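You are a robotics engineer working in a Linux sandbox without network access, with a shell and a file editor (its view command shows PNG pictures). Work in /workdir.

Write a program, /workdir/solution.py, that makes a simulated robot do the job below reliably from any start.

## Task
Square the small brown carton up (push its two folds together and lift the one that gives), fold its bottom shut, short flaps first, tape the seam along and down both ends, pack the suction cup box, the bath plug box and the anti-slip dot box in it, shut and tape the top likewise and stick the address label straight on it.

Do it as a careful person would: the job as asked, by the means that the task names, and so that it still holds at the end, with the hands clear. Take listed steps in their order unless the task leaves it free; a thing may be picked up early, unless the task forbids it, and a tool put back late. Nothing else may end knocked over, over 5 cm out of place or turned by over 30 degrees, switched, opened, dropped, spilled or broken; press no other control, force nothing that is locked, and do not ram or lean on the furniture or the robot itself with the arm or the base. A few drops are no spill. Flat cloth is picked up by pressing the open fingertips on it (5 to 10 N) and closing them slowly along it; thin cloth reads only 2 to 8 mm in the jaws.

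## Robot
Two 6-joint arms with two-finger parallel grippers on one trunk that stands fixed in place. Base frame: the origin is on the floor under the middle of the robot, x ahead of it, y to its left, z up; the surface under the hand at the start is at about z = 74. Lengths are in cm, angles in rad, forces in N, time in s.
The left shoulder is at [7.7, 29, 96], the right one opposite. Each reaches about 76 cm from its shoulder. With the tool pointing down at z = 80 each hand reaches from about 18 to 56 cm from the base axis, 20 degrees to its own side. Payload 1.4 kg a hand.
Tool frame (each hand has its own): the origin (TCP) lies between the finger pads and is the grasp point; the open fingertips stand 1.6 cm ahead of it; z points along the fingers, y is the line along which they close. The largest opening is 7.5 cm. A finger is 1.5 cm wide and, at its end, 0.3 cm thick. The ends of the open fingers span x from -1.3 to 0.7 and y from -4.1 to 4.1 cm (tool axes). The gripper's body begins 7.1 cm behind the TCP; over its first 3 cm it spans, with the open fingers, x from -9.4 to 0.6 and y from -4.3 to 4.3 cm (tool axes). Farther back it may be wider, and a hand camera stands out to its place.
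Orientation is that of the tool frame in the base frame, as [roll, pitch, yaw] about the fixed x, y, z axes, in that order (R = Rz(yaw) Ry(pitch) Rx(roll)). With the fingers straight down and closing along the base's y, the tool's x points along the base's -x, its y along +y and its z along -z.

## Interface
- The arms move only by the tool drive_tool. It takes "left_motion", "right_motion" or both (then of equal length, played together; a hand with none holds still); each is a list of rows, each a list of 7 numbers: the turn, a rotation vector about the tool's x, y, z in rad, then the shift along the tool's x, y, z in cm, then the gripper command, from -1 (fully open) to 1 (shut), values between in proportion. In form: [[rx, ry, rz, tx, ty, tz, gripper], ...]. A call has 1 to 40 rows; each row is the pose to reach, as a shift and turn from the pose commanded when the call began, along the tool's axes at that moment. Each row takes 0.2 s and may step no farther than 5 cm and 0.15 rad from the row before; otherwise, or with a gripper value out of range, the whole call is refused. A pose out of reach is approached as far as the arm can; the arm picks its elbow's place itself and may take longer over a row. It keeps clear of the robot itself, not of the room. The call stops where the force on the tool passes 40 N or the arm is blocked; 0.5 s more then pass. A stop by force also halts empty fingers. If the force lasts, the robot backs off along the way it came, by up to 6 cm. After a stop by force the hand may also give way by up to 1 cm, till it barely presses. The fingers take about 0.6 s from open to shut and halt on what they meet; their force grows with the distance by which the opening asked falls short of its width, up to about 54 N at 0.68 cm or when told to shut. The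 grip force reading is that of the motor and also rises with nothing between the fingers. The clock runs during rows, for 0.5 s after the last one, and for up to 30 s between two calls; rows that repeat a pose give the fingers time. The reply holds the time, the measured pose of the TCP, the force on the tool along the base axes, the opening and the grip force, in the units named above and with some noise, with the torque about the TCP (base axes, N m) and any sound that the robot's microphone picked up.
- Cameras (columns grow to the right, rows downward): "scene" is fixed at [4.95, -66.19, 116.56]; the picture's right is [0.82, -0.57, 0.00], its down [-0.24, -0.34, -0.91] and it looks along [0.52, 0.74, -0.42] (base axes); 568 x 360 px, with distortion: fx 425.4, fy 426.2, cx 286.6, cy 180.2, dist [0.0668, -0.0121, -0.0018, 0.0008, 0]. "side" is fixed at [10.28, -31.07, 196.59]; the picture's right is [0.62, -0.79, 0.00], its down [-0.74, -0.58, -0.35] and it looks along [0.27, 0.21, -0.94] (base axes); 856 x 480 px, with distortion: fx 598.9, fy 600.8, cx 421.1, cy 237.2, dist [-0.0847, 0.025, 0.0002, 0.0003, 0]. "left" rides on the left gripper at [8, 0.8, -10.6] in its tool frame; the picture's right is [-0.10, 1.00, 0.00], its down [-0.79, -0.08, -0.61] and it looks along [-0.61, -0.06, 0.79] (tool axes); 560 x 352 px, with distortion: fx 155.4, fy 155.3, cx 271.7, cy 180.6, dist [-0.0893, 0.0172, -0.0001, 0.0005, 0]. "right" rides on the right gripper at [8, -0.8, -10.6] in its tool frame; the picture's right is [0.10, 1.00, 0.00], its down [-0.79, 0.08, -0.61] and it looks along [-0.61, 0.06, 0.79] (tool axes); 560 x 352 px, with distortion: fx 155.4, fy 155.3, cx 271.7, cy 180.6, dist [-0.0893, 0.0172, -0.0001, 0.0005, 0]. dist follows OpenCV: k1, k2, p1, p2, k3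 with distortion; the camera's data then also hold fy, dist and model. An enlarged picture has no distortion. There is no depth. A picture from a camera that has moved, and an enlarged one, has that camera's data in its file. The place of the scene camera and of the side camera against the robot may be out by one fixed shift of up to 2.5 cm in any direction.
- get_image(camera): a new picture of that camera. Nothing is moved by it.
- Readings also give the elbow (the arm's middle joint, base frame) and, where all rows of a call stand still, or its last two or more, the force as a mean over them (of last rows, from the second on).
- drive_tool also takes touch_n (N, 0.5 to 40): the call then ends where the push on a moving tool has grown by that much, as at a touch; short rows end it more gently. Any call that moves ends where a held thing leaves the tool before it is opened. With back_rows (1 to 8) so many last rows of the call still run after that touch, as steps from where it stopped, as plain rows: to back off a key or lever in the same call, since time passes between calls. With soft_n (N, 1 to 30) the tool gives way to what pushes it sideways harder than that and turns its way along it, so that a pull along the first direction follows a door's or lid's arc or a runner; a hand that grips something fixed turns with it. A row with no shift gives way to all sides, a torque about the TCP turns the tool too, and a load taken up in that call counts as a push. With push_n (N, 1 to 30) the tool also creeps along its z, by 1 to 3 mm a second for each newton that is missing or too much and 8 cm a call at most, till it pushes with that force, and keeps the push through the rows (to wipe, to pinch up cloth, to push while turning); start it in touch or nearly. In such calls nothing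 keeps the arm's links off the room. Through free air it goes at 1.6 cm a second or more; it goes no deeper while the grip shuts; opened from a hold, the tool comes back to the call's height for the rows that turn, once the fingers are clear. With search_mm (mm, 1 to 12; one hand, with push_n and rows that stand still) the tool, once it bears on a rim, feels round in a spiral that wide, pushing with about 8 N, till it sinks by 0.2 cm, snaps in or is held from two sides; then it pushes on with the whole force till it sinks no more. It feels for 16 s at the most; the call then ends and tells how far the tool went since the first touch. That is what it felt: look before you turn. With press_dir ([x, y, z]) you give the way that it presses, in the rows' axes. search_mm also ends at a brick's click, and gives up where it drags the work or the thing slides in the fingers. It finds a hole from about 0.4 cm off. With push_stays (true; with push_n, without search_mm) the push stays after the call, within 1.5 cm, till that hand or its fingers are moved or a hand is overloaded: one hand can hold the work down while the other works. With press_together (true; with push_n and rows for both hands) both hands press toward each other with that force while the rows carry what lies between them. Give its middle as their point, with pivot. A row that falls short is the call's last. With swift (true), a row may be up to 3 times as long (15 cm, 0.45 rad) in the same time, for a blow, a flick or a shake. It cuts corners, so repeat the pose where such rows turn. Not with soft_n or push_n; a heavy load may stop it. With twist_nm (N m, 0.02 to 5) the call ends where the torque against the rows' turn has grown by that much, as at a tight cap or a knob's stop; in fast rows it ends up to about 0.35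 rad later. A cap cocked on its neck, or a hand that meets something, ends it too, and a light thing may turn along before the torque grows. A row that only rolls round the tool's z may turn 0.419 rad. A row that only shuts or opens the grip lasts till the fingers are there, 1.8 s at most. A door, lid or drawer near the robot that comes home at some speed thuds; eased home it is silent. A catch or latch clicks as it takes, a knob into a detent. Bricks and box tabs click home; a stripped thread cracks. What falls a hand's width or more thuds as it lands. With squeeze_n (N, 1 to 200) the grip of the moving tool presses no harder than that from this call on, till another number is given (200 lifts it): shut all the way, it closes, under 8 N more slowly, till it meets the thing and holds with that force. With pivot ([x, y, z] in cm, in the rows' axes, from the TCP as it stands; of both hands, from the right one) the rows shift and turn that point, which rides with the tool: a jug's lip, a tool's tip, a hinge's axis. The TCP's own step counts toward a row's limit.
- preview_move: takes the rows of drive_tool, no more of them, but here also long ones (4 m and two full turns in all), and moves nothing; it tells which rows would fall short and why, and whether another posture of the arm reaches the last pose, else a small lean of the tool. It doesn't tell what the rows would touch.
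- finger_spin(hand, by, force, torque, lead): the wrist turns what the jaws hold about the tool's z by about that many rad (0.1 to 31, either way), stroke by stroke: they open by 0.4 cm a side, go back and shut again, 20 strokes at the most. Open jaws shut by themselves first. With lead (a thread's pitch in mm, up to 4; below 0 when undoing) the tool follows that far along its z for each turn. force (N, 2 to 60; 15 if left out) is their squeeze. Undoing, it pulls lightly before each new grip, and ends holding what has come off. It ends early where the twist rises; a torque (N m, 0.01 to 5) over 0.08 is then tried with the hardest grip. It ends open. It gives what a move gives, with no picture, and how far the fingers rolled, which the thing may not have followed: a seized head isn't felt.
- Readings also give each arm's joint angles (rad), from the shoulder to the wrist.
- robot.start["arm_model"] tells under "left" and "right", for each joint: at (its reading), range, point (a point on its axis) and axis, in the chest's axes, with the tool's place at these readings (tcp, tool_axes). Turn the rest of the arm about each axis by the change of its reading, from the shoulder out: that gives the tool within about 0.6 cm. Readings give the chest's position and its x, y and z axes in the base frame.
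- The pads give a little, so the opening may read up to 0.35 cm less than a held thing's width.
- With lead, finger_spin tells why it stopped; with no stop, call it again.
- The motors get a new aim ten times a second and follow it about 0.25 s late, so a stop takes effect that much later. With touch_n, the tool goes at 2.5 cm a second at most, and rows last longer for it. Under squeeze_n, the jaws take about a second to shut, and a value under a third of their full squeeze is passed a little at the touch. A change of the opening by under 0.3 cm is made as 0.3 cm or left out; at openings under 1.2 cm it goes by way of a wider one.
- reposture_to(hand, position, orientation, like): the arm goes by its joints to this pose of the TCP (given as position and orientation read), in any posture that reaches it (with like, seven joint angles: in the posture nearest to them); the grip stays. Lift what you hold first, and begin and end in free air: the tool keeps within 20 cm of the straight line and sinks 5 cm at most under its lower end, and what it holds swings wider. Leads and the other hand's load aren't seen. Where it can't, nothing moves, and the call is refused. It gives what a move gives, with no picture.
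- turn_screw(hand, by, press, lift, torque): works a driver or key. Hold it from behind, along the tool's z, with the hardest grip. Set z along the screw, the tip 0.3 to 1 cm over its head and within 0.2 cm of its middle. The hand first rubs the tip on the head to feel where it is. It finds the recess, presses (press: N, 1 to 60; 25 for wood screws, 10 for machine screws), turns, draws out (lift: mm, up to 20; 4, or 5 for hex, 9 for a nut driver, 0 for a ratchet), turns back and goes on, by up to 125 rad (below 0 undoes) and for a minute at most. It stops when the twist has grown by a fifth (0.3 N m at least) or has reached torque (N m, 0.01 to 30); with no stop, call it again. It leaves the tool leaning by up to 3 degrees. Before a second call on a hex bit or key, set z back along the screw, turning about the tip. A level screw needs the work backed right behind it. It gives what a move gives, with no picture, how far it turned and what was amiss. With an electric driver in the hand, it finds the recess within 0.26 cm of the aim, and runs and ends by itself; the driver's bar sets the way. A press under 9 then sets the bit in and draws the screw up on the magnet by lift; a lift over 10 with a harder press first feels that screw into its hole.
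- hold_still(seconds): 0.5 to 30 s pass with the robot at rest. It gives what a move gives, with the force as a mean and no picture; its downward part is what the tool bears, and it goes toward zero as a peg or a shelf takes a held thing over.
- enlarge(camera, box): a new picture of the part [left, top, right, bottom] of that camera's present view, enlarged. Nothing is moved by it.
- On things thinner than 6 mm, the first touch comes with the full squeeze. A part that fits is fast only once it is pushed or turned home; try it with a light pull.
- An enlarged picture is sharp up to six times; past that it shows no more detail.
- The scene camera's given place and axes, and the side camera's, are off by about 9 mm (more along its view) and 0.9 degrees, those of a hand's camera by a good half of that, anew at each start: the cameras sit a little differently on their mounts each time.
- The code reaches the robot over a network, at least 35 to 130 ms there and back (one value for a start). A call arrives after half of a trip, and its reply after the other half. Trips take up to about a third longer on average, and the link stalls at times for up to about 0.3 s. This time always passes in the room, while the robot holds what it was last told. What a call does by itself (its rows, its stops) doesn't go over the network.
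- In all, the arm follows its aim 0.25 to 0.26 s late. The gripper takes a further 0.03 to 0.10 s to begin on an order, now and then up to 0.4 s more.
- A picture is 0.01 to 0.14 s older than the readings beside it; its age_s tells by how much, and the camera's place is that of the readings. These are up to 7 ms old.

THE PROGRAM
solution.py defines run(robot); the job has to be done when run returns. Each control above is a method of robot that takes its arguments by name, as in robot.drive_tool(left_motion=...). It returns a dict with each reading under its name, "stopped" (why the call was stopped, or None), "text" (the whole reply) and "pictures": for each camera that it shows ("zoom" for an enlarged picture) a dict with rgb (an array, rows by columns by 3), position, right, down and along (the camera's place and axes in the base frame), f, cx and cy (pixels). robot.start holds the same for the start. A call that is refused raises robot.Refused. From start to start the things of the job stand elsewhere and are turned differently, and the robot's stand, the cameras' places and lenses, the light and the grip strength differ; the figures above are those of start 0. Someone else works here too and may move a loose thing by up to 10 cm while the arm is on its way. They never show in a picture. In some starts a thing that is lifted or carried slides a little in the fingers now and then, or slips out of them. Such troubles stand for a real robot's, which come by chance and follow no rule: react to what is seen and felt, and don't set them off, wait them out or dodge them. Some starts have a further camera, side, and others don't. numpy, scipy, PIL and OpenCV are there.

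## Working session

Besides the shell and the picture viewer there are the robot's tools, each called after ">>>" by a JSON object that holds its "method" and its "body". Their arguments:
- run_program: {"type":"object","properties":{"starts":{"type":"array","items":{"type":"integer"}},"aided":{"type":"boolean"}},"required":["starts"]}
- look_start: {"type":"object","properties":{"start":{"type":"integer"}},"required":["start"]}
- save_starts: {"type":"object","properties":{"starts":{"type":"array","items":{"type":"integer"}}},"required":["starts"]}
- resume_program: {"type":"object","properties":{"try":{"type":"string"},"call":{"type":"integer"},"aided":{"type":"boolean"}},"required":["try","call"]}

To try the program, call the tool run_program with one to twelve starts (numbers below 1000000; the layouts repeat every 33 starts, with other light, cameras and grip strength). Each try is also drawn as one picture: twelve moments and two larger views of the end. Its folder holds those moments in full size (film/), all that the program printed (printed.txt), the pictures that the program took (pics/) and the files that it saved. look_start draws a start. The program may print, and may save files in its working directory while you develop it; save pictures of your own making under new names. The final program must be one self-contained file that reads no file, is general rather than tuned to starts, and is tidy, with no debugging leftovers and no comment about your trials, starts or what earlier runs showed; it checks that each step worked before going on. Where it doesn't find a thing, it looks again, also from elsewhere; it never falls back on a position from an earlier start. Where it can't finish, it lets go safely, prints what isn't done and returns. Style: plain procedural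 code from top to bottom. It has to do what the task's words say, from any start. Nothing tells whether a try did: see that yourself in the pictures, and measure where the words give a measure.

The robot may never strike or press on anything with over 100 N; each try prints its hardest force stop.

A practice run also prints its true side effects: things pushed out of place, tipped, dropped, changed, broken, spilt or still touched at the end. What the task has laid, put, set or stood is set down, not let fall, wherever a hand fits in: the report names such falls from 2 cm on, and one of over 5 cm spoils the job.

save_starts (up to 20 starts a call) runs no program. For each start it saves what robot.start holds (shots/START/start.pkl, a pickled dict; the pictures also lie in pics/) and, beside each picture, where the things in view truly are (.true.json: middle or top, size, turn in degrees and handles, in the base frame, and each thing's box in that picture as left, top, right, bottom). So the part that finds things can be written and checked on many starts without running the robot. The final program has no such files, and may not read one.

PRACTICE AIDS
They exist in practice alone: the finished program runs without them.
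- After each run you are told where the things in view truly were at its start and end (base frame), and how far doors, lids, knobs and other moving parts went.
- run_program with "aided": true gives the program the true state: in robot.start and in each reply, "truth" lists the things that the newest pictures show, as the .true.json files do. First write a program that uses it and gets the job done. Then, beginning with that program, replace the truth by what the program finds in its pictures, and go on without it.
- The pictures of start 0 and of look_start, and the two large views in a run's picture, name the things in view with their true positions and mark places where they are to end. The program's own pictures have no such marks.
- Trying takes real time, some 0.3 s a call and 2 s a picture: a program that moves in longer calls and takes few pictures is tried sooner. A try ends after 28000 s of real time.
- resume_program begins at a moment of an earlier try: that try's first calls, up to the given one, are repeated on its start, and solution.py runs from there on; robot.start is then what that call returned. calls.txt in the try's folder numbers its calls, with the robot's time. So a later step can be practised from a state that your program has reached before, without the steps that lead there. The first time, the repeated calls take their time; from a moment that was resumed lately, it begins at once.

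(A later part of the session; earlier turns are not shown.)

```bash
cd /workdir && ls && wc -l src/*.py && cp -r src old/src_ctx16 && cat src/00_base.py
```

```text
a.py
b.py
c.py
calib.py
dev.py
dry.py
ds.py
dump.py
e1.py
ed.py
exp
f.py
fitk.py
k1.py
k10.py
k11.py
k12.py
k13.py
k14.py
k15.py
k16.py
k17.py
k18.py
k19.py
k1b.py
k2.py
k20.py
k21.py
k22.py
k23.py
k24.py
k25.py
k26.py
k27.py
k28.py
k29.py
k3.py
k30.py
k31.py
k32.py
k33.py
k34.py
k35.py
k36.py
k37.py
k38.py
k39.py
k4.py
k40.py
k41.py
k42.py
k43.py
k44.py
k45.py
k5.py
k6.py
k7.py
k8.py
k9.py
l.py
lab.py
lay.py
lk.py
m.py
old
pics
plan.py
q.py
r.py
rg.py
runs
see.py
shots
solution.py
src
start0
sweep13.txt
top.py
v
vis.py
   351 src/00_base.py
   122 src/10_carton.py
   208 src/20_clear.py
   321 src/30_sight.py
   222 src/35_survey.py
   202 src/37_hold.py
   174 src/38_square.py
   155 src/40_fold.py
   196 src/50_turn.py
   240 src/60_tape.py
   122 src/65_pack.py
   133 src/70_label.py
   132 src/80_job.py
     4 src/99_main.py
  2582 total
"""Erect, tape, pack, shut and label a small carton with two arms."""
import math
import re
from itertools import compress, product

import cv2
import numpy as np
from scipy.optimize import least_squares
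from scipy.spatial.transform import Rotation

HANDS = ("left", "right")
OPEN, SHUT = -1.0, 1.0
UP = np.array([0.0, 0.0, 1.0])
S = {}  # all that is known about the robot and the room in this run


class Failed(Exception):
    """A step could not be done."""


# ---------------------------------------------------------------- geometry

def vec(*values):
    return np.array(values, float)


def unit(v):
    v = np.asarray(v, float)
    return v / np.linalg.norm(v)


def cross(a, b):
    return np.array([a[1] * b[2] - a[2] * b[1], a[2] * b[0] - a[0] * b[2], a[0] * b[1] - a[1] * b[0]])


def wrap(angle, period=360.0):
    return (angle + period / 2) % period - period / 2


def turn(axis, degrees):
    """Rotation matrix about an axis."""
    return cv2.Rodrigues(unit(axis) * math.radians(degrees))[0]


def rotvec(R):
    return Rotation.from_matrix(R).as_rotvec()


def frame(R=None, p=(0, 0, 0)):
    T = np.eye(4)
    if R is not None:
        T[:3, :3] = R
    T[:3, 3] = p
    return T


def inv(T):
    return frame(T[:3, :3].T, -T[:3, :3].T @ T[:3, 3])


def at(T, points):
    return np.asarray(points, float) @ T[:3, :3].T + T[:3, 3]


def shifted(T, by):
    return frame(T[:3, :3], T[:3, 3] + by)


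def turned(T, point, axis, degrees):
    R = turn(axis, degrees)
    return frame(R @ T[:3, :3], point + R @ (T[:3, 3] - point))


def blend(A, B, t):
    R = A[:3, :3] @ cv2.Rodrigues(rotvec(A[:3, :3].T @ B[:3, :3]) * t)[0]
    return frame(R, A[:3, 3] + t * (B[:3, 3] - A[:3, 3]))


def apart(A, B):
    """Distance in cm and angle in rad between two poses."""
    c = (np.trace(A[:3, :3].T @ B[:3, :3]) - 1) / 2
    return np.linalg.norm(A[:3, 3] - B[:3, 3]), math.acos(min(1.0, max(-1.0, c)))


def tool(point, z, x, local=(0, 0, 0)):
    """Tool pose with the fingers along z, its x axis toward x and the tool's point `local` at `point`."""
    z = unit(z)
    x = unit(np.asarray(x, float) - z * (z @ np.asarray(x, float)))
    R = np.column_stack([x, cross(z, x), z])
    return frame(R, np.asarray(point, float) - R @ np.asarray(local, float))


# ---------------------------------------------------------------- the arms

ARM_BASE = {"left": vec(6, 30, 96), "right": vec(6, -30, 96)}
UPPER_ARM, FOREARM, WRIST_LINK, TILT_MOTOR = 26.4, 25.23, 7.4, 9.5
WRIST = vec(-4.4, 0, -16.63)
TIP = vec(0, 0, 1.6)
AS_READ = np.zeros(9)
STIFFNESS = vec(76, 76, 80, 12.5, 10.3, 10)  # N m a rad
JOINT_PLAY = np.radians([0.22, 0.7, 0.7, 0.6, 0.5, 0.45])  # by so much a joint trails its command
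JOINT_LOW = vec(-2.55, -1.536, 0.035, -1.536, -1.536, -2.059)
JOINT_HIGH = vec(2.55, 2.059, 3.054, 1.536, 1.536, 2.059)


def joints(hand, T, skew=None):
    """Joint readings (heading, shoulder, elbow, pitch, side tilt, roll) for a tool pose, or None.

    An arm's skew is what its joints truly stand at beyond their readings, and the shift of its base."""
    skew = S["skew"][hand] if skew is None else skew
    w = T[:3, :3] @ WRIST + T[:3, 3] - ARM_BASE[hand] - skew[6:]
    heading = math.atan2(w[1], w[0])
    out = vec(math.cos(heading), math.sin(heading), 0)
    side = vec(-out[1], out[0], 0)
    z = T[:3, 2]
    tilt = math.asin(min(1.0, max(-1.0, z @ side)))
    slope = math.atan2(z[2], z @ out)
    r = w @ out - 2.0 - WRIST_LINK * math.cos(slope)
    h = w[2] - WRIST_LINK * math.sin(slope)
    d = math.hypot(r, h)
    c = (d * d - UPPER_ARM ** 2 - FOREARM ** 2) / (2 * UPPER_ARM * FOREARM)
    if abs(c) > 1:
        return None
    bend = math.acos(c)
    rise = math.atan2(h, r) + math.atan2(FOREARM * math.sin(bend), UPPER_ARM + FOREARM * math.cos(bend))
    shoulder = math.pi / 2 - rise
    elbow = 1.811 - shoulder - (rise - bend)
    pitch = wrap(math.pi / 2 - shoulder - elbow - slope, 2 * math.pi)
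    x0 = out * math.sin(slope) - UP * math.cos(slope)
    roll = math.atan2(T[:3, 0] @ cross(z, x0), T[:3, 0] @ x0)
    return vec(heading, shoulder, elbow, pitch, tilt, roll) - skew[:6]


def reached(hand, T):
    q = joints(hand, T)
    if q is None:
        raise Failed("a pose is out of the %s arm's reach" % hand)
    return q


def arm_chain(hand, q, skew=None):
    """Tool pose and the points shoulder, elbow, pitch joint, wrist and end of the tilt motor for joint readings."""
    skew = S["skew"][hand] if skew is None else skew
    q = q + skew[:6]
    out = vec(math.cos(q[0]), math.sin(q[0]), 0)
    side = vec(-out[1], out[0], 0)
    slopes = (math.pi / 2 - q[1], 1.811 - q[1] - q[2], math.pi / 2 - q[1] - q[2] - q[3])
    points = [ARM_BASE[hand] + skew[6:] + 2.0 * out]
    for length, slope in zip((UPPER_ARM, FOREARM, WRIST_LINK), slopes):
        d = out * math.cos(slope) + UP * math.sin(slope)
        points.append(points[-1] + length * d)
    z = d * math.cos(q[4]) + side * math.sin(q[4])
    x0 = out * math.sin(slope) - UP * math.cos(slope)
    return tool(points[-1], z, x0 * math.cos(q[5]) + cross(z, x0) * math.sin(q[5]), WRIST), points + [points[-1] - TILT_MOTOR * x0]


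def slack(hand, T):
    """How far, in rad, the arm stays from its limits at a tool pose; negative when out of reach."""
    q = joints(hand, T)
    if q is None:
        return -1.0
    return float(min((q - JOINT_LOW).min(), (JOINT_HIGH - q).min(), q[2] - 0.45, 2.9 - q[2]))


def within_reach(hand, poses):
    """Which of many tool poses are not plainly too far off."""
    return np.linalg.norm(poses[:, :3, :3] @ (WRIST - WRIST_LINK * UP) + poses[:, :3, 3] - ARM_BASE[hand], axis=1) < UPPER_ARM + FOREARM + 3


def bearing(hand, T, force, point=TIP, torque=(0, 0, 0)):
    """The pose to command so that the soft arm stands at T while its `point` pushes with `force` (N)."""
    q, load = joints(hand, T), np.zeros(6)
    if q is None:
        return T
    for i in range(6):
        U = arm_chain(hand, q + 1e-4 * np.eye(6)[i])[0]
        spin = U[:3, :3] @ T[:3, :3].T
        load[i] = (at(U, point) - at(T, point)) @ force / 1e-2 + vec(spin[2, 1], spin[0, 2], spin[1, 0]) @ torque / 1e-4
    return arm_chain(hand, np.clip(q + load / STIFFNESS, JOINT_LOW + 0.01, JOINT_HIGH - 0.01))[0]


def note(reply):
    """Keep the readings of a reply."""
    for hand in HANDS:
        if hand + "_position" in reply:
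            R = Rotation.from_euler("xyz", reply[hand + "_orientation"]).as_matrix()
            S["read"][hand] = frame(R, reply[hand + "_position"])
            q = joints(hand, S["read"][hand], AS_READ)
            S["pose"][hand] = S["read"][hand] if q is None else arm_chain(hand, q)[0]
            S["force"][hand] = np.array(reply[hand + "_ft_force"], float)
            S["gap"][hand] = float(reply[hand + "_finger_gap"])
    S["heard"] += re.findall(r"\w+", " ".join(re.findall("heard: (.*)", reply.get("text", ""))))
    return reply


def skew_for(hand, offsets, shift):
    """The skew for joint offsets in degrees; with no further shift the readings hold straight ahead of the shoulder."""
    work = tool((30, ARM_BASE[hand][1], 99), -UP, (-1, 0, 0))
    skew = np.r_[np.radians(offsets), 0, 0, 0]
    skew[6:] = work[:3, 3] - arm_chain(hand, joints(hand, work, AS_READ), skew)[0][:3, 3] + shift
    return skew


def set_skew(hand, skew):
    for kept in (S["pose"], S["aim"]):
        kept[hand] = arm_chain(hand, reached(hand, kept[hand]), skew)[0]
    S["skew"][hand] = skew


def gap_command(cm):
    return 1.0 - 2.0 * min(max(cm, 0.0), 7.5) / 7.5


def line(A, B, cm=2.5, rad=0.11, least=1):
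    """Poses from A (left out) to B in even steps."""
    d, a = apart(A, B)
    n = max(least, math.ceil(d / cm - 1e-6), math.ceil(a / rad - 1e-6))
    return [blend(A, B, (i + 1) / n) for i in range(n)]


def through(start, poses, cm=2.5, rad=0.11):
    path = []
    for T in poses:
        path += line(path[-1] if path else start, T, cm, rad)
    return path


def ahead_of_friction(hand, path):
    """The poses to command for a path: each joint is led by as much as its friction makes it trail."""
    sent, last = [], joints(hand, S["aim"][hand])
    for T in path:
        q = joints(hand, T)
        if q is not None and last is not None:
            S["lead"][hand] = np.clip(S["lead"][hand] + 4 * (q - last) / JOINT_PLAY, -1, 1)
            T = arm_chain(hand, np.clip(q + S["lead"][hand] * S["play"][hand], JOINT_LOW + 0.005, JOINT_HIGH - 0.005), AS_READ)[0]
        sent.append(T)
        last = q
    return sent


def send(robot, rows, **options):
    """Command some poses in one call. A stop drops the commands of both hands, so a hand that was to hold still is given its own again."""
    before, motions = dict(S["read"]), {}
    for hand in rows:
        steps = [inv(S["sent"][hand]) @ T for T in rows[hand]]
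        motions[hand + "_motion"] = [[float(v) for v in (*rotvec(D[:3, :3]), *D[:3, 3], S["grip"][hand])] for D in steps]
    reply = note(robot.drive_tool(**motions, **options))
    reply = dict(reply, cut_short=bool(reply["stopped"]) or "out of reach" in reply["text"])
    for hand in HANDS:
        S["astray"][hand] |= reply["cut_short"]
        if hand in rows:
            S["sent"][hand] = S["read"][hand] if reply["cut_short"] else rows[hand][-1]
    if reply["stopped"] and len(rows) == 1:
        wanted = dict(S["sent"])
        S["sent"].update({hand: before[hand] for hand in HANDS if hand not in rows})
        count = max(len(line(S["sent"][hand], wanted[hand], 1.0, 0.05)) for hand in HANDS)
        if count > 1:
            send(robot, {hand: line(S["sent"][hand], wanted[hand], least=count) for hand in HANDS})
    return reply


def drive(robot, paths, grips=None, **options):
    """Play lists of tool poses, one a row, given in the base frame for one hand or both."""
    S["grip"].update(grips or {})
    S["views"].clear()
    count = max(len(p) for p in paths.values())
    rows = {hand: [] for hand in paths}
    for poses in zip(*[ahead_of_friction(hand, path + path[-1:] * (count - len(path))) for hand, path in paths.items()]):
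        steps = {hand: ((rows[hand] or [S["sent"][hand]])[-1], T, 4.9, 0.148) for hand, T in zip(paths, poses)}
        parts = max(len(line(*step)) for step in steps.values())
        rows = {hand: rows[hand] + line(*steps[hand], parts) for hand in paths}
    while any(rows.values()):
        reply = send(robot, {hand: rows[hand][:40] for hand in paths}, **options)
        for hand in paths:
            S["aim"][hand] = S["pose"][hand].copy() if reply["cut_short"] else paths[hand][-1]
            S["lead"][hand] *= not reply["cut_short"]
        slipped = re.search(r"row (\d+) \((\w+) hand\): the held thing left", reply["text"])
        if slipped and slipped[2] in S["held"]:
            raise Failed("the %s slipped from the fingers" % S["held"][slipped[2]]["name"])
        if slipped:
            rows = {hand: rows[hand][int(slipped[1]):] or rows[hand][-1:] for hand in paths}
            parts = max(len(line(S["sent"][hand], rows[hand][0], 2.0, 0.1)) for hand in paths)
            rows = {hand: line(S["sent"][hand], rows[hand][0], 2.0, 0.1, parts) + rows[hand][1:] for hand in paths}
        else:
            rows = {hand: [] if reply["cut_short"] else rows[hand][40:] for hand in paths}
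    return reply


def renew_command(robot, hand):
    """After a stop a hand's command is known only roughly; give it anew in the base frame."""
    if S["astray"][hand]:
        T, S["astray"][hand] = S["sent"][hand], False
        try:
            note(robot.reposture_to(hand=hand, position=T[:3, 3].tolist(), orientation=Rotation.from_matrix(T[:3, :3]).as_euler("xyz").tolist()))
        except robot.Refused:
            log("! renew refused")  #DEV
            S["astray"][hand] = True


def move(robot, hand, *poses, cm=2.5, rad=0.11, grip=None, **options):
    path = through(S["aim"][hand], poses, cm, rad)
    return drive(robot, {hand: path}, None if grip is None else {hand: grip}, **options)


def move_both(robot, left, right, cm=2.5, rad=0.11, **options):
    """Take both hands through their lists of poses in step."""
    paths = {hand: [S["aim"][hand]] for hand in HANDS}
    for goals in zip(left, right):
        count = max(len(line(paths[hand][-1], T, cm, rad)) for hand, T in zip(HANDS, goals))
        for hand, T in zip(HANDS, goals):
            paths[hand] += line(paths[hand][-1], T, cm, rad, count)
    return drive(robot, {hand: path[1:] for hand, path in paths.items()}, **options)


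def settle(robot, hand, T, within=0.2):
    """Bring a hand to a pose nearby, and make up for what its readings say it falls short."""
    aim = T
    for _ in range(3):
        move(robot, hand, aim, cm=1.5)
        miss = T[:3, 3] - S["pose"][hand][:3, 3]
        if np.abs(miss).max() < within:
            break
        aim = shifted(aim, np.clip(0.7 * miss, -0.5, 0.5))


def set_grip(robot, hand, value, rows=3, **options):
    return drive(robot, {hand: [S["aim"][hand]] * rows}, {hand: value}, **options)


def wait(robot, seconds):
    note(robot.hold_still(seconds=seconds))


def joint_path(hand, A, B, cm=4.0, rad=0.14):
    """Poses from A to B along a straight line in joint space."""
    a, b = reached(hand, A), reached(hand, B)
    n = 1
    while True:
        path = [arm_chain(hand, a + (b - a) * (i + 1) / n)[0] for i in range(n)]
        steps = np.array([apart(P, Q) for P, Q in zip([A] + path, path)])
        worst = max(steps[:, 0].max() / cm, steps[:, 1].max() / rad)
        if worst <= 1:
            return path
        n = max(n + 1, int(n * worst))


def begin(robot):
    S.clear()
    S.update(read={}, pose={}, force={}, gap={}, load={}, held={}, things={}, cameras={}, views={}, heard=[], grip=dict.fromkeys(HANDS, OPEN), skew=dict.fromkeys(HANDS, AS_READ))
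    note(robot.start)
    S.update(aim=dict(S["pose"]), sent=dict(S["read"]), astray=dict.fromkeys(HANDS, False), lead={hand: np.zeros(6) for hand in HANDS}, play=dict.fromkeys(HANDS, JOINT_PLAY))
```

```bash
cd /workdir && cat src/20_clear.py
```

```text
# ---------------------------------------------------------------- keeping clear
# A hand and its arm are a set of balls (x, y, z, radius); the things of the room are blocks (pose, half sizes).

FINGER_BALLS = np.repeat([  # y is counted outward from the pad
    (-0.4, 0.1, 1.35, 0.25), (0.35, 0.1, 1.35, 0.25), (0.2, 0.3, -1.0, 0.4), (-2.0, 0.25, -0.5, 0.4),
    (-3.7, 0.45, -2.6, 0.5), (-0.1, 0.7, -3.3, 0.7), (-5.5, 0.7, -4.0, 0.7), (-8.5, 0.9, -5.3, 0.9),
    (-0.5, 1.1, -5.4, 1.1), (-3.5, 1.1, -5.2, 1.1)], 2, axis=0)
FINGER_SIDES = np.tile((1, -1), len(FINGER_BALLS) // 2)
BODY_BALLS = np.array([(x, y, -8.5, 2.0) for x in (-1.3, -4.4, -7.5) for y in (-2.4, 0, 2.4)]
                      + [(-4.4, 0, z, 3.1) for z in (-11.5, -14, -16.5, -19)]
                      + [(0.5, 0, -11.7, 1.0), (3, 0, -11.7, 1.0), (5.5, 0, -11.7, 1.0), (8.4, 0, -11.4, 2.3)])
LINK_BALLS = np.array([(0, 0, 0.5, 0.5, 0, 3.6), (0, 0, 0.4, 0.2, 0.4, 3.0)]  # shares of the arm's five points, and radius
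                      + [(0, 0, 0, 0.6, 0.4, 3.1), (0, 0, 0, 0.3, 0.7, 3.1), (0, 0, -0.2, 0.33, 0.87, 1.6)]
                      + [(0, 1 - t, t, 0, 0, 4.0 if t else 6.0) for t in np.linspace(0, 1, 7)] + [(0.2, 0.8, 0, 0, 0, 5.8), (0.4, 0.6, 0, 0, 0, 4.4)])
TIPS, FINGERS = 8, len(FINGER_BALLS)  # so many of a hand's first balls are its fingertips and its fingers
ROBOT_BLOCKS = [block(frame(None, middle), size) for middle, size in (  # the slab, its column, the mast and its head, the shoulders
    ((0, 0, 82.9), (32.8, 87, 6.6)), ((0, 0, 60), (22, 22, 40)), ((-8, 0, 120), (10, 10, 70)), ((-4, 0, 160), (24, 26, 40)),
    ((6, 30, 93.5), (13, 11, 16)), ((6, -30, 93.5), (13, 11, 16)))]


def packed(blocks):
    return np.array([b[0][:3, :3] for b in blocks]), np.array([b[0][:3, 3] for b in blocks]), np.array([b[1] for b in blocks])


def room(*left_out, more=()):
    """All that a hand must keep clear of, but for the named things; blocks without a colour stand in for a thing of many parts."""
    things = [parts_of(name) for name in S["things"] if name not in left_out]
    return packed([*ROBOT_BLOCKS, *more] + [part for parts in things for part in [part for part in parts if not part[2]] or parts])


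def fixtures(*left_out):
    """The room without the things that can be moved out of the way."""
    return room("carton", *GOODS, *left_out)


def cubes(B):
    """Blocks round those balls that are near the table."""
    return [block(frame(None, ball[:3]), [2 * ball[3]] * 3) for ball in B if ball[2] - ball[3] < TABLE + 5]


def balls_at(hand, q, gap, load=None):
    T, points = arm_chain(hand, q)
    own = np.vstack([FINGER_BALLS, BODY_BALLS] + ([] if load is None else [load]))
    own[:FINGERS, 1] = (own[:FINGERS, 1] + gap / 2) * FINGER_SIDES
    own[:, :3] = at(T, own[:, :3])
    return np.vstack([own, np.column_stack([LINK_BALLS[:, :5] @ np.array(points), LINK_BALLS[:, 5]])])


def balls(hand, T, gap=0.0, load=None):
    """Balls of a hand, its load and its arm in the base frame."""
    return balls_at(hand, reached(hand, T), gap, load)


def distances(B, blocks):
    """Distance of each ball from the nearest of the packed blocks."""
    R, p, half = blocks
    d = np.abs(R.transpose(0, 2, 1) @ (B[:, :3].T - p[:, :, None])) - half[:, :, None]
    return (np.sqrt((np.maximum(d, 0) ** 2).sum(axis=1)) + np.minimum(d.max(axis=1), 0)).min(axis=0) - B[:, 3]


def between(A, B):
    """Least distance between two sets of balls."""
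    return float((np.linalg.norm(A[:, None, :3] - B[None, :, :3], axis=2) - A[:, None, 3] - B[None, :, 3]).min())


def margin(hand, T, far, near=None, gap=0.0, touching=TIPS, load=None):
    """Room to spare at a pose in cm, where 0.1 rad to a joint's limit counts as 1 cm. The first balls may touch `near`."""
    spare = 10 * slack(hand, T)
    if spare < 0:
        return spare - 2
    B = balls(hand, T, gap, load)
    spare = min(spare, distances(B, far).min())
    return spare if near is None else min(spare, distances(B[touching:], near).min())


def leanings(most, rolls=range(0, 360, 30)):
    """Orientations of a tool that points down, leaning by up to `most` degrees."""
    found = []
    for lean in range(0, most + 1, 15):
        for way in range(0, 360, 30 if lean else 360):
            tilt = turn((cos(way), sin(way), 0), lean)
            found += [tilt @ tool((0, 0, 0), -UP, (cos(roll), sin(roll), 0))[:3, :3] for roll in rolls]
    return found


def tip_at(point, R, local=TIP):
    return frame(R, point - R @ local)


def other(hand):
    return HANDS[1 - HANDS.index(hand)]


def standing(hand):
    """Balls of a hand where it is now."""
    return balls(hand, S["pose"][hand], S["gap"][hand], S["load"].get(hand))


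def spare_room(B, blocks, partner):
    """Distance of each ball from the blocks and from the other arm's balls."""
    apart_from = (np.linalg.norm(B[:, None, :3] - partner[None, :, :3], axis=2) - partner[:, 3]).min(axis=1) - B[:, 3] - 1
    return np.minimum(distances(B, blocks), apart_from)


def free_way(hand, a, b, ends, gap, blocks, wanted):
    """Whether the straight way between two sets of joint angles keeps clear; less is asked near the tight `ends`."""
    load, partner = S["load"].get(hand), standing(other(hand))
    marks = [(B, spare_room(B, blocks, partner)) for B in (balls_at(hand, q, gap, load) for q in ends)]
    count = int(np.abs((b - a) * vec(50, 50, 40, 25, 20, 12)).sum() / 2.0) + 1
    for i in sorted(range(1, count + 1), key=lambda i: -(i & -i)):
        B = balls_at(hand, a + (b - a) * i / count, gap, load)
        need = np.min([had - 0.3 + wanted / 20 * np.linalg.norm(B[:, :3] - M[:, :3], axis=1) for M, had in marks], axis=0)
        if (spare_room(B, blocks, partner) < np.minimum(need, wanted)).any():
            return False
    return True


def within_limits(q, spare=0.02):
    return np.clip(q, JOINT_LOW + spare, JOINT_HIGH - spare)


def route(hand, start, goal, gap, blocks, wanted):
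    """Joint angles on a free way from one pose to another, if there is one: straight, or else from two random trees."""
    ends = [within_limits(reached(hand, T)) for T in (start, goal)]
    if free_way(hand, *ends, ends, gap, blocks, wanted):
        return ends
    dice = np.random.default_rng(0)
    trees = [[(q, None)] for q in ends]
    low, high = within_limits(vec(-1.6, -0.6, 0.6, -9, -1.3, -9), 0.08), within_limits(vec(1.6, 1.5, 2.7, 9, 1.3, 9), 0.08)
    for step in range(1200):
        tree, facing = trees[step % 2], trees[1 - step % 2]
        aim = dice.uniform(low, high) if step % 3 == 0 else np.clip(tree[dice.integers(len(tree))][0] + dice.normal(0, 0.3, 6), low, high)
        node = min(tree, key=lambda n: np.abs(n[0] - aim).sum())
        q = node[0] + (aim - node[0]) * min(1.0, dice.uniform(0.1, 0.5) / (np.abs(aim - node[0]).max() + 1e-9))
        if not free_way(hand, node[0], q, ends, gap, blocks, wanted):
            continue
        tree.append((q, node))
        meeting = min(facing, key=lambda n: np.abs(n[0] - q).sum())
        if free_way(hand, q, meeting[0], ends, gap, blocks, wanted):
            halves = [[], []]
            for half, node in zip(halves, (tree[-1], meeting)):
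                while node:
                    half.append(node[0])
                    node = node[1]
            way = halves[step % 2][::-1] + halves[1 - step % 2]
            kept = [0]
            while kept[-1] < len(way) - 1:
                i = kept[-1]
                kept.append(next(j for j in range(len(way) - 1, i, -1) if j == i + 1 or free_way(hand, way[i], way[j], ends, gap, blocks, wanted)))
            return [way[i] for i in kept]
    return None


def withdraw(robot, hand):
    """Take a hand a short way off from what it is near, with its fingers as they are."""
    blocks, partner, gap = room(), standing(other(hand)), S["gap"][hand]
    start = within_limits(reached(hand, S["pose"][hand]))
    steps = np.random.default_rng(0).normal(0, 1, (1000, 6)) * np.linspace(0, 0.3, 1000)[:, None] * vec(0.5, 0.7, 1, 1, 0.6, 0.3)

    def worth(q):
        B = balls_at(hand, q, gap, S["load"].get(hand))
        return min(3.0, spare_room(B, blocks, partner).min()) + B[0, 2] / 20 - np.abs((q - start) * vec(3, 2, 1.5, 1, 1.5, 1)).sum() / 2

    goal = next((q for q in sorted(within_limits(start + steps), key=worth, reverse=True) if free_way(hand, start, q, [start], gap, blocks, 1.5)), start)
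    relaxed = S["aim"][hand] if hand in S["held"] else S["pose"][hand]
    drive(robot, {hand: line(S["aim"][hand], relaxed) + joint_path(hand, relaxed, arm_chain(hand, goal)[0], 2.0, 0.1)})


def travel(robot, hand, goal, grip=None, left_out=(), cm=4.0, rad=0.14):
    """Take a hand to a pose through free air."""
    gap = S["gap"][hand] if grip is None else max(S["gap"][hand], (1 - grip) * 3.75)
    for wanted in (2.5, 0.8, 0.7):
        if wanted < 0.8:
            withdraw(robot, hand)
        way = route(hand, S["aim"][hand], goal, gap, room(*left_out), wanted)
        if way:
            break
    else:
        raise Failed("the %s hand finds no free way" % hand)
    poses = [S["aim"][hand]] + [arm_chain(hand, q)[0] for q in way[1:]]
    path = [T for A, B in zip(poses, poses[1:]) for T in joint_path(hand, A, B, cm, rad)]
    renew_command(robot, hand)
    reply = drive(robot, {hand: path}, None if grip is None else {hand: grip})
    if apart(S["aim"][hand], poses[-1])[0] > 3.5:
        raise Failed("the %s hand was stopped on its way" % hand)
    return reply


def park(robot, hand, keep_from):
    """Take a hand out of the way of some balls."""
    side, blocks, load = np.sign(ARM_BASE[hand][1]), room(), S["load"].get(hand)
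    poses = [tool((x, side * y, z), -UP, (-1, 0, 0)) for z in (99, 104) for y in (33, 27, 40) for x in (30, 25, 20)]
    poses = [T for T in poses if slack(hand, T) > 0.1]
    travel(robot, hand, max(poses, key=lambda T: min(3.0, distances(balls(hand, T, 7.5, load), blocks).min()) + min(15, between(balls(hand, T, 7.5, load), keep_from)) / 5))


def make_way(robot, hand, *poses):
    """Park the other hand if it stands near where this one is to go."""
    B = np.vstack([balls(hand, T, 7.5, S["load"].get(hand)) for T in poses])
    if between(B, standing(other(hand))) < 9:
        park(robot, other(hand), B)


def travel_both(robot, goals, grips):
    order = sorted(HANDS, key=lambda hand: -between(balls(hand, goals[hand], 7.5), standing(other(hand))))
    make_way(robot, order[0], goals[order[0]])
    for hand in order:
        travel(robot, hand, goals[hand], grips[hand])
```

```bash
cd /workdir && cat src/37_hold.py src/40_fold.py
```

```text
# ---------------------------------------------------------------- picking up and setting down
# A grip is the tool's pose in the frame of a thing's foot.


def handling(name):
    """A thing's width between the fingers, the squeeze for it, its weight and its outline as balls in the frame of its foot."""
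    if name == "gun":
        return HANDLE_WIDE, 200, GUN_WEIGHT, GUN_BALLS
    long, wide, high = GOODS[name][1]
    return wide, 12, 0.4, np.array([(x * (long - high) / 2, y * (wide - high) / 2, high / 2, 0.6 * high) for x in (-1, -0.5, 0, 0.5, 1) for y in (-1, 1)])


def outline(name, F):
    B = handling(name)[3]
    return np.column_stack([at(F, B[:, :3]), B[:, 3]])


def opening(name):
    return min(7.5, handling(name)[0] + 4)


def around(name):
    """The room round a thing that is to be gripped; the fingers may come close to the table."""
    return room(name, "table", more=[block(frame(None, (0, 0, TABLE - 11)), (300, 300, 20))])


def grip_room(hand, name, place, grip, far):
    """The room to spare for taking a thing from a place or setting it down there."""
    T, spare = on_table(place) @ grip, 2.0
    for by in (0, -5 * T[:3, 2], 5 * UP, -3 * T[:3, 2], -1.5 * T[:3, 2]):
        spare = min(spare, margin(hand, shifted(T, by), far, None, opening(name))) if spare > 0 else spare
    return spare


def carrying(hand, F, force=(0, 0, 0), point=(0, 0, 0)):
    """The pose to command so that a held thing's foot stands at F and a point of it pushes with a force."""
    T, lift = F @ grip_of(hand), UP * handling(S["held"][hand]["name"])[2]
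    return bearing(hand, T, force + lift, at(inv(T) @ F, point), cross(F[:3, :3] @ (CENTRE_OF_WEIGHT - point), lift) / 100)


def grasp(robot, hand, name, grip):
    """Close the fingers on a thing."""
    width, squeeze, _, _ = handling(name)
    for tries_left in (2, 1, 0):
        T = on_table(numbers_of(name)) @ grip
        make_way(robot, hand, T)
        travel(robot, hand, shifted(T, -T[:3, 2] * 5), gap_command(opening(name)))
        if stayed(robot, name):
            break
        log("! moved", name, numbers_of(name))  #DEV
        if not tries_left or grip_room(hand, name, numbers_of(name), grip, around(name)) < 0:
            raise Failed("the %s was moved" % name)
    F = on_table(numbers_of(name))
    move(robot, hand, F @ grip @ frame(None, (0, 0, -4)))
    settle(robot, hand, F @ grip)
    set_grip(robot, hand, SHUT, 6, squeeze_n=squeeze)
    state(robot, "gripped", [hand])  #DEV
    if abs(S["gap"][hand] - width) > 0.8:
        set_grip(robot, hand, gap_command(opening(name)), squeeze_n=200)
        raise Failed("the fingers missed the %s" % name)
    grip = frame(grip[:3, :3], at(inv(F), S["pose"][hand][:3, 3]) * vec(1, 0, 1) + grip[:3, 3] * vec(0, 1, 0))
    S["held"][hand] = dict(S["things"].pop(name), name=name, grip=grip)
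    S["load"][hand] = outline(name, inv(grip))


def take(robot, hand, name, grip):
    grasp(robot, hand, name, grip)
    move(robot, hand, *[carrying(hand, on_table(S["held"][hand]["numbers"], height)) for height in (0, 4)])


def lost(hand):
    return S["gap"][hand] < handling(S["held"][hand]["name"])[0] - 1


def grip_of(hand):
    if lost(hand):
        raise Failed("the %s slipped from the fingers" % S["held"][hand]["name"])
    return S["held"][hand]["grip"]


def see_grip(robot, hand):
    """See how a held thing sits in the fingers."""
    held, load = S["held"][hand], S["load"].pop(hand)
    views = [snapshot(robot, camera) for camera in S["cameras"] if camera != other(hand)]
    views = [dict(view, hidden=arms_in(view)) for view in views]
    S["load"][hand] = load
    T, parts = S["pose"][hand], [(inv(grip_of(hand)) @ inv(on_table(np.zeros(3))) @ P, half, kind) for P, half, kind in held["shape"](np.zeros(3))]
    guesses = [(1 - abs(rise) / 40, np.r_[0, 0, 0, T[2, :3] * rise]) for rise in ((0, -1.5, 1.5, -3) if held["name"] == "gun" else (0,))]
    best_fit(views, "in hand", lambda numbers: [(T @ nudge(numbers) @ P, half, kind) for P, half, kind in parts], guesses, (0.7, 4, 0.7, 0.7, 0.05, 0.7))
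    keep_look(robot, "in hand", views, hand)  #DEV
    seen = S["things"].pop("in hand")
    if seen["share"] > 0.4:
        held["grip"] = held["grip"] @ inv(nudge(seen["numbers"]))


def release(robot, hand, gap):
    """Open the fingers; what they held counts as lying on the table under them."""
    held = S["held"].pop(hand)
    F = S["pose"][hand] @ inv(held["grip"])
    add_thing(held["name"], held["shape"], (*F[:2, 3], yaw_of(F[:3, 0])))
    del S["load"][hand]
    set_grip(robot, hand, gap_command(gap), squeeze_n=200)


def let_go(robot, hand):
    release(robot, hand, opening(S["held"][hand]["name"]))
    move(robot, hand, S["aim"][hand] @ frame(None, (0, 0, -5)))


def set_down(robot, hand, place):
    make_way(robot, hand, on_table(place) @ grip_of(hand))
    travel(robot, hand, carrying(hand, on_table(place, 4)))
    move(robot, hand, carrying(hand, on_table(place, 0.5)), on_table(place) @ grip_of(hand), cm=1.2)
    let_go(robot, hand)


def track(start, end):
    """Places on the straight way between two."""
    return [start + vec(*(end - start)[:2], wrap(end[2] - start[2])) * t for t in np.linspace(0, 1, 9)]


def slides(grip):
    """A thing that is gripped far from its middle stays on the table."""
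    return abs(grip[0, 3]) > 10


def slide(robot, hand, place):
    poses = [on_table(step) @ grip_of(hand) for step in track(S["held"][hand]["numbers"], place)]
    make_way(robot, hand, *poses)
    move(robot, hand, *poses, cm=1.5)
    settle(robot, hand, poses[-1], 0.4)
    let_go(robot, hand)


def shifting_room(hand, name, place, grip, far):
    """The room to spare for bringing a thing to a place."""
    spare = grip_room(hand, name, place, grip, far)
    if spare > 0 and slides(grip):
        places, beside_it = track(numbers_of(name), place), room(name, "table")
        clear = [distances(outline(name, on_table(step)), beside_it).min() for step in places]
        spare = min(min(clear) + 1 - min(clear[0], clear[-1], 1.5), *[grip_room(hand, name, step, grip, far) for step in places])
    return spare


def shift(robot, name, grips, places):
    """Move a thing to the best of some places, which come with a liking each; grips come with a hand and a liking each."""
    def ease(spare):
        return 4 * min(spare, 0.8) + spare / 2 if spare > 0 else -np.inf

    far, best = around(name), (-np.inf,)
    places = sorted(places, key=lambda pair: -pair[1])
    feet = np.array([on_table(place) for place, _ in places]).reshape(-1, 4, 4)
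    for hand, grip, bonus in sorted(grips, key=lambda option: -option[2]):
        start = ease(grip_room(hand, name, numbers_of(name), grip, far))
        for place, liking in compress(places, within_reach(hand, feet @ grip)):
            if start + liking + bonus <= best[0]:
                break
            worth = min(start, ease(shifting_room(hand, name, place, grip, far))) + liking + bonus
            if worth > best[0]:
                best = worth, hand, grip, place
                S["dev"] = "ease %.1f bonus %.1f" % (worth - liking - bonus, bonus)  #DEV
    if len(best) == 1:
        raise Failed("the %s is out of reach" % name)
    _, hand, grip, place = best
    log("! shift", name, hand, S["dev"], numbers_of(name).round(), place.round(), "slide" * int(slides(grip)))  #DEV
    (grasp if slides(grip) else take)(robot, hand, name, grip)
    (slide if slides(grip) else set_down)(robot, hand, place)
    look(robot, name)


def box_grip(name, sign, along, lean, tilt):
    """Tool pose across a box."""
    height = GOODS[name][1][2] - 0.2 - abs(lean) / 90
    return frame(turn((1, 0, 0), tilt), (sign * along, 0, height)) @ tool((0, 0, 0), (sign * sin(lean), 0, -cos(lean)), (sign, 0, 0))


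def pass_box(robot, name, liking):
    """Move a box to the free place that a function likes best; where that gives nothing, the box must not lie."""
    far, places = room(name, "table"), []
    for x, y in product(range(14, 66, 3), range(-58, 60, 3)):
        for place in [vec(x, y, yaw) for yaw in range(0, 180, 30) if over_table((x, y, 0)) > 4.5]:
            worth = distances(outline(name, on_table(place)), far).min() > 2 and liking(place)
            places += [(place + (0, 0, half_turn), worth) for half_turn in (0, 180) if worth]
    grips = [(hand, box_grip(name, sign, along, lean, tilt), -abs(along) / 5 - abs(lean) / 60 - abs(tilt) / 12)
             for hand, sign, along, lean, tilt in product(HANDS, (1, -1), (0, 2, -2), (0, 15, -15, 30, -30, -45, -60), (0, 15, -15, 25, -25))]
    shift(robot, name, grips, places)


def clear_away(robot, blocks):
    """Move the boxes out of some blocks."""
    zone = packed(blocks)

    def clearance(name, place):
        return distances(outline(name, on_table(place)), zone).min()

    def liking(name, place):
        return clearance(name, place) > 2.5 and 5 + min(clearance(name, place), 8) / 8 - np.hypot(*(place - numbers_of(name))[:2]) / 25

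    for name in sorted((name for name in GOODS if name in S["things"]), key=lambda name: -clearance(name, numbers_of(name))):
        if clearance(name, numbers_of(name)) < 1:
            look(robot, name)
            pass_box(robot, name, lambda place: liking(name, place))
# ---------------------------------------------------------------- folding the flaps


def on_flap(C, theta, side, angle, along=0.0, off=0.3):
    """A point on a flap's outer face and the way to push it shut."""
    hinge, axis, out, normal, _ = flap(side, theta, angle)
    radius = np.interp(angle, (40, 90, 130), (6.2, 5.0, 5.9))
    return at(C, hinge + out * radius + normal * off + axis * along), -C[:3, :3] @ normal


def sides_for(C, theta, sides):
    """Which hand takes which of two opposite flaps."""
    return dict(zip(HANDS, sorted(sides, key=lambda side: -at(C, wall(side, theta)[0]) @ vec(0.2, 1, 0))))


def push_flaps(robot, pose, angles, forces):
    """Fold two flaps toward each other; `pose` gives a hand's pose, its touching point and the way to push at an angle.

    Each hand's force is tuned on the way to what its flap needs."""
    aside, stops = dict.fromkeys(HANDS, 0.0), 0
    for angle in angles:
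        wanted, share = {hand: pose(hand, angle) for hand in HANDS}, np.interp(angle, (0, 20, 90), (0, 0.8, 1))
        for _ in range(4):
            pushing = [[bearing(hand, T, way * forces[hand] * share + aside[hand], point)] for hand, (T, point, way) in wanted.items()]
            stops += bool(move_both(robot, *pushing, cm=1.2)["stopped"])
            if stops > 2:
                raise Failed("something blocks the flaps")
            short_by = []
            for hand, (T, point, way) in wanted.items():
                miss = at(T, point) - at(S["pose"][hand], point)
                lag = miss @ unit(way)
                forces[hand] = float(np.clip(forces[hand] + 2.0 * lag, 2.0, 16.0))
                aside[hand] = np.clip(0.7 * aside[hand] + 2.0 * (miss - lag * unit(way)), -4, 4)
                short_by.append(np.linalg.norm(miss - min(lag, 0) * unit(way)))
            flap_state(robot, angle, short_by, forces)  #DEV
            if max(short_by) < 1.0:
                break


def short_flap_pose(C, theta, side, hold, angle, off=0.3):
    """The open hand folds a short flap with its inner finger; the outer one ends outside the wall."""
    along, sign, splay, lean_high, lean_low = hold
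    point, way = on_flap(C, theta, side, angle, along, off)
    _, axis, normal, _, _ = wall(side, theta)
    axis, normal = C[:3, :3] @ axis, C[:3, :3] @ normal
    lean = np.interp(angle, (45, 120), (lean_high, lean_low))
    z = -UP * cos(lean) - sign * axis * sin(lean) - normal * sin(splay)
    T = tool(point, z, cross(normal, z) * np.sign(cross(normal, z) @ axis) * sign)
    finger = vec(0, -3.9 * np.sign(T[:3, 1] @ normal), 1.6)
    return tip_at(point, T[:3, :3], finger), finger, way


def plan_short_flaps(C, theta):
    """The hold of each hand with the most room to spare, and that room."""
    who, far, best = sides_for(C, theta, (LEFT, RIGHT)), fixtures(), (-9.0, None)
    angles = (0, 45, 90, 130)
    near = [packed(carton_blocks(C, theta, (0, 0, a, a))) for a in angles]
    for along in (-3.5, 3.5):
        found = {}
        for hand, side in who.items():
            options = []
            for sign in (1, -1):
                for splay in (0, 12):
                    def spare(lean, keys):
                        return min(margin(hand, short_flap_pose(C, theta, side, (along, sign, splay, lean, lean), angles[k], 2.5 if k == 0 else 0.8)[0],
                                          far, near[k], 7.5, FINGERS) for k in keys)
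                    high = max((min(spare(lean, (0, 1)), 1.5) - abs(lean) / 100, lean) for lean in range(-40, 41, 10))
                    low = max((min(spare(lean, (2, 3)), 1.5) - abs(lean) / 100, lean) for lean in range(-20, 21, 5))
                    options.append((min(high[0], low[0]) - splay / 100, (along, sign, splay, high[1], low[1])))
            found[hand] = max(options)
        worth = min(worth for worth, _ in found.values())
        if worth > best[0]:
            best = worth, {hand: hold for hand, (_, hold) in found.items()}
    return best


def fold_short_flaps(robot):
    """Fold both short flaps in and squeeze each against its wall, so that they stay down."""
    who = sides_for(*carton(), (LEFT, RIGHT))
    worth, holds = plan_short_flaps(*carton())
    log("! short", float(worth), *holds.values())  #DEV

    def pose(hand, angle, off=0.3):
        return short_flap_pose(*carton(), who[hand], holds[hand], angle, off)

    travel_both(robot, {hand: pose(hand, 0, 2.5)[0] for hand in HANDS}, dict.fromkeys(HANDS, OPEN))
    confirm(robot, "carton")
    forces = dict.fromkeys(HANDS, 5.5)
    push_flaps(robot, pose, (15, 30, 45, 60, 75), forces)
    if min(forces.values()) < 2.5:
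        raise Failed("the fingers missed the short flaps")
    push_flaps(robot, pose, (90, 110, 130), forces)
    pressed = {hand: bearing(hand, pose(hand, 130)[0], -UP * 3) for hand in HANDS}
    drive(robot, {hand: line(S["aim"][hand], pressed[hand], least=8) for hand in HANDS}, dict.fromkeys(HANDS, gap_command(2.3 if S["lower flaps"] else 1.7)), squeeze_n=30)
    wait(robot, 4)
    carton_state(robot, "pinched"); state(robot)  #DEV
    drive(robot, {hand: [pose(hand, 130)[0]] * 3 for hand in HANDS}, dict.fromkeys(HANDS, OPEN), squeeze_n=200)
    move_both(robot, *[[pose(hand, angle)[0] for angle in (110, 90, 70, 50)] for hand in HANDS], cm=1.5)
    numbers_of("carton")[SHORT_FLAPS] = 90


def palm_pose(C, theta, side, hold, angle, off=0.3):
    """The open hand leans away from a flap: its upper fingertip folds the flap, its lower one comes to rest on the wall."""
    sign, splay, lean = hold
    point, way = on_flap(C, theta, side, angle, 0, off)
    axis, normal = (C[:3, :3] @ v for v in wall(side, theta)[1:3])
    y = sign * (normal * cos(splay) - UP * sin(splay))
    z = -(UP * cos(splay) + normal * sin(splay)) * cos(lean) + axis * sin(lean)
    finger = vec(0, -sign * (palm_gap(splay) + 0.3) / 2, 1.6)
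    return tool(point, z, cross(y, z), finger), finger, way


def palm_gap(splay):
    return min(7.5, 4.9 / cos(splay) - 0.3)


def plan_long_flaps(C, theta):
    """The hold of each hand with the most room to spare, and that room."""
    who, far, found = sides_for(C, theta, (FAR, NEAR)), fixtures(), {}
    stages = [(angle, off, packed(carton_blocks(C, theta, (angle, angle, 90, 90)))) for angle, off in ((0, 2.8), (45, 0.3), (90, 0))]
    for hand, side in who.items():
        options = []
        for hold in product((1, -1), (30, 35, 40, 45, 50), range(-60, 61, 10)):
            spare = min(margin(hand, palm_pose(C, theta, side, hold, angle, off)[0], far, near, palm_gap(hold[1])) for angle, off, near in stages)
            if spare > -1:
                T, finger, _ = palm_pose(C, theta, side, hold, 90)
                spare = min(spare, margin(hand, bearing(hand, T, -UP * 10, finger), far, None, 7.5) - 0.5)
            options.append((min(spare, 1.5) - abs(hold[2]) / 150 + (hold[1] - 50) / 30, hold))
        found[hand] = max(options)
    return min(worth for worth, _ in found.values()), {hand: hold for hand, (_, hold) in found.items()}


def fold_long_flaps(robot):
    """Crease both long flaps shut; they spring half open again. A hand whose flap is creased already backs the carton up."""
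    who = sides_for(*carton(), (FAR, NEAR))
    worth, holds = plan_long_flaps(*carton())
    log("! long", float(worth), *holds.values())  #DEV

    def pose(hand, angle, off=0.3):
        return palm_pose(*carton(), who[hand], holds[hand], angle, off)

    def pushing(hand, angle):
        T, finger, way = pose(hand, angle)
        return (T, finger, way) if numbers_of("carton")[FLAPS][who[hand]] < 33 else (pose(hand, 92)[0], finger, way * vec(1, 1, 0) - UP)

    travel_both(robot, {hand: pose(hand, 0, 2.8)[0] for hand in HANDS}, {hand: gap_command(palm_gap(holds[hand][1])) for hand in HANDS})
    confirm(robot, "carton")
    push_flaps(robot, pushing, (10, 22, 35, 48, 60, 72, 84, 94, 96), dict.fromkeys(HANDS, 7.0))
    wait(robot, 3)
    carton_state(robot, "pressed")  #DEV
    move_both(robot, *[[pose(hand, *step)[0] for step in ((90, 0.3), (65, 0.6), (35, 1), (0, 1))] for hand in HANDS], cm=1.0)
    numbers_of("carton")[LONG_FLAPS] = 50
    look(robot, "carton", [carton_but(LONG_FLAPS, angles) for angles in ((45, 10), (10, 45))])
    if numbers_of("carton")[LONG_FLAPS].min() < 33:
        raise Failed("the long flaps do not stay half shut")
```

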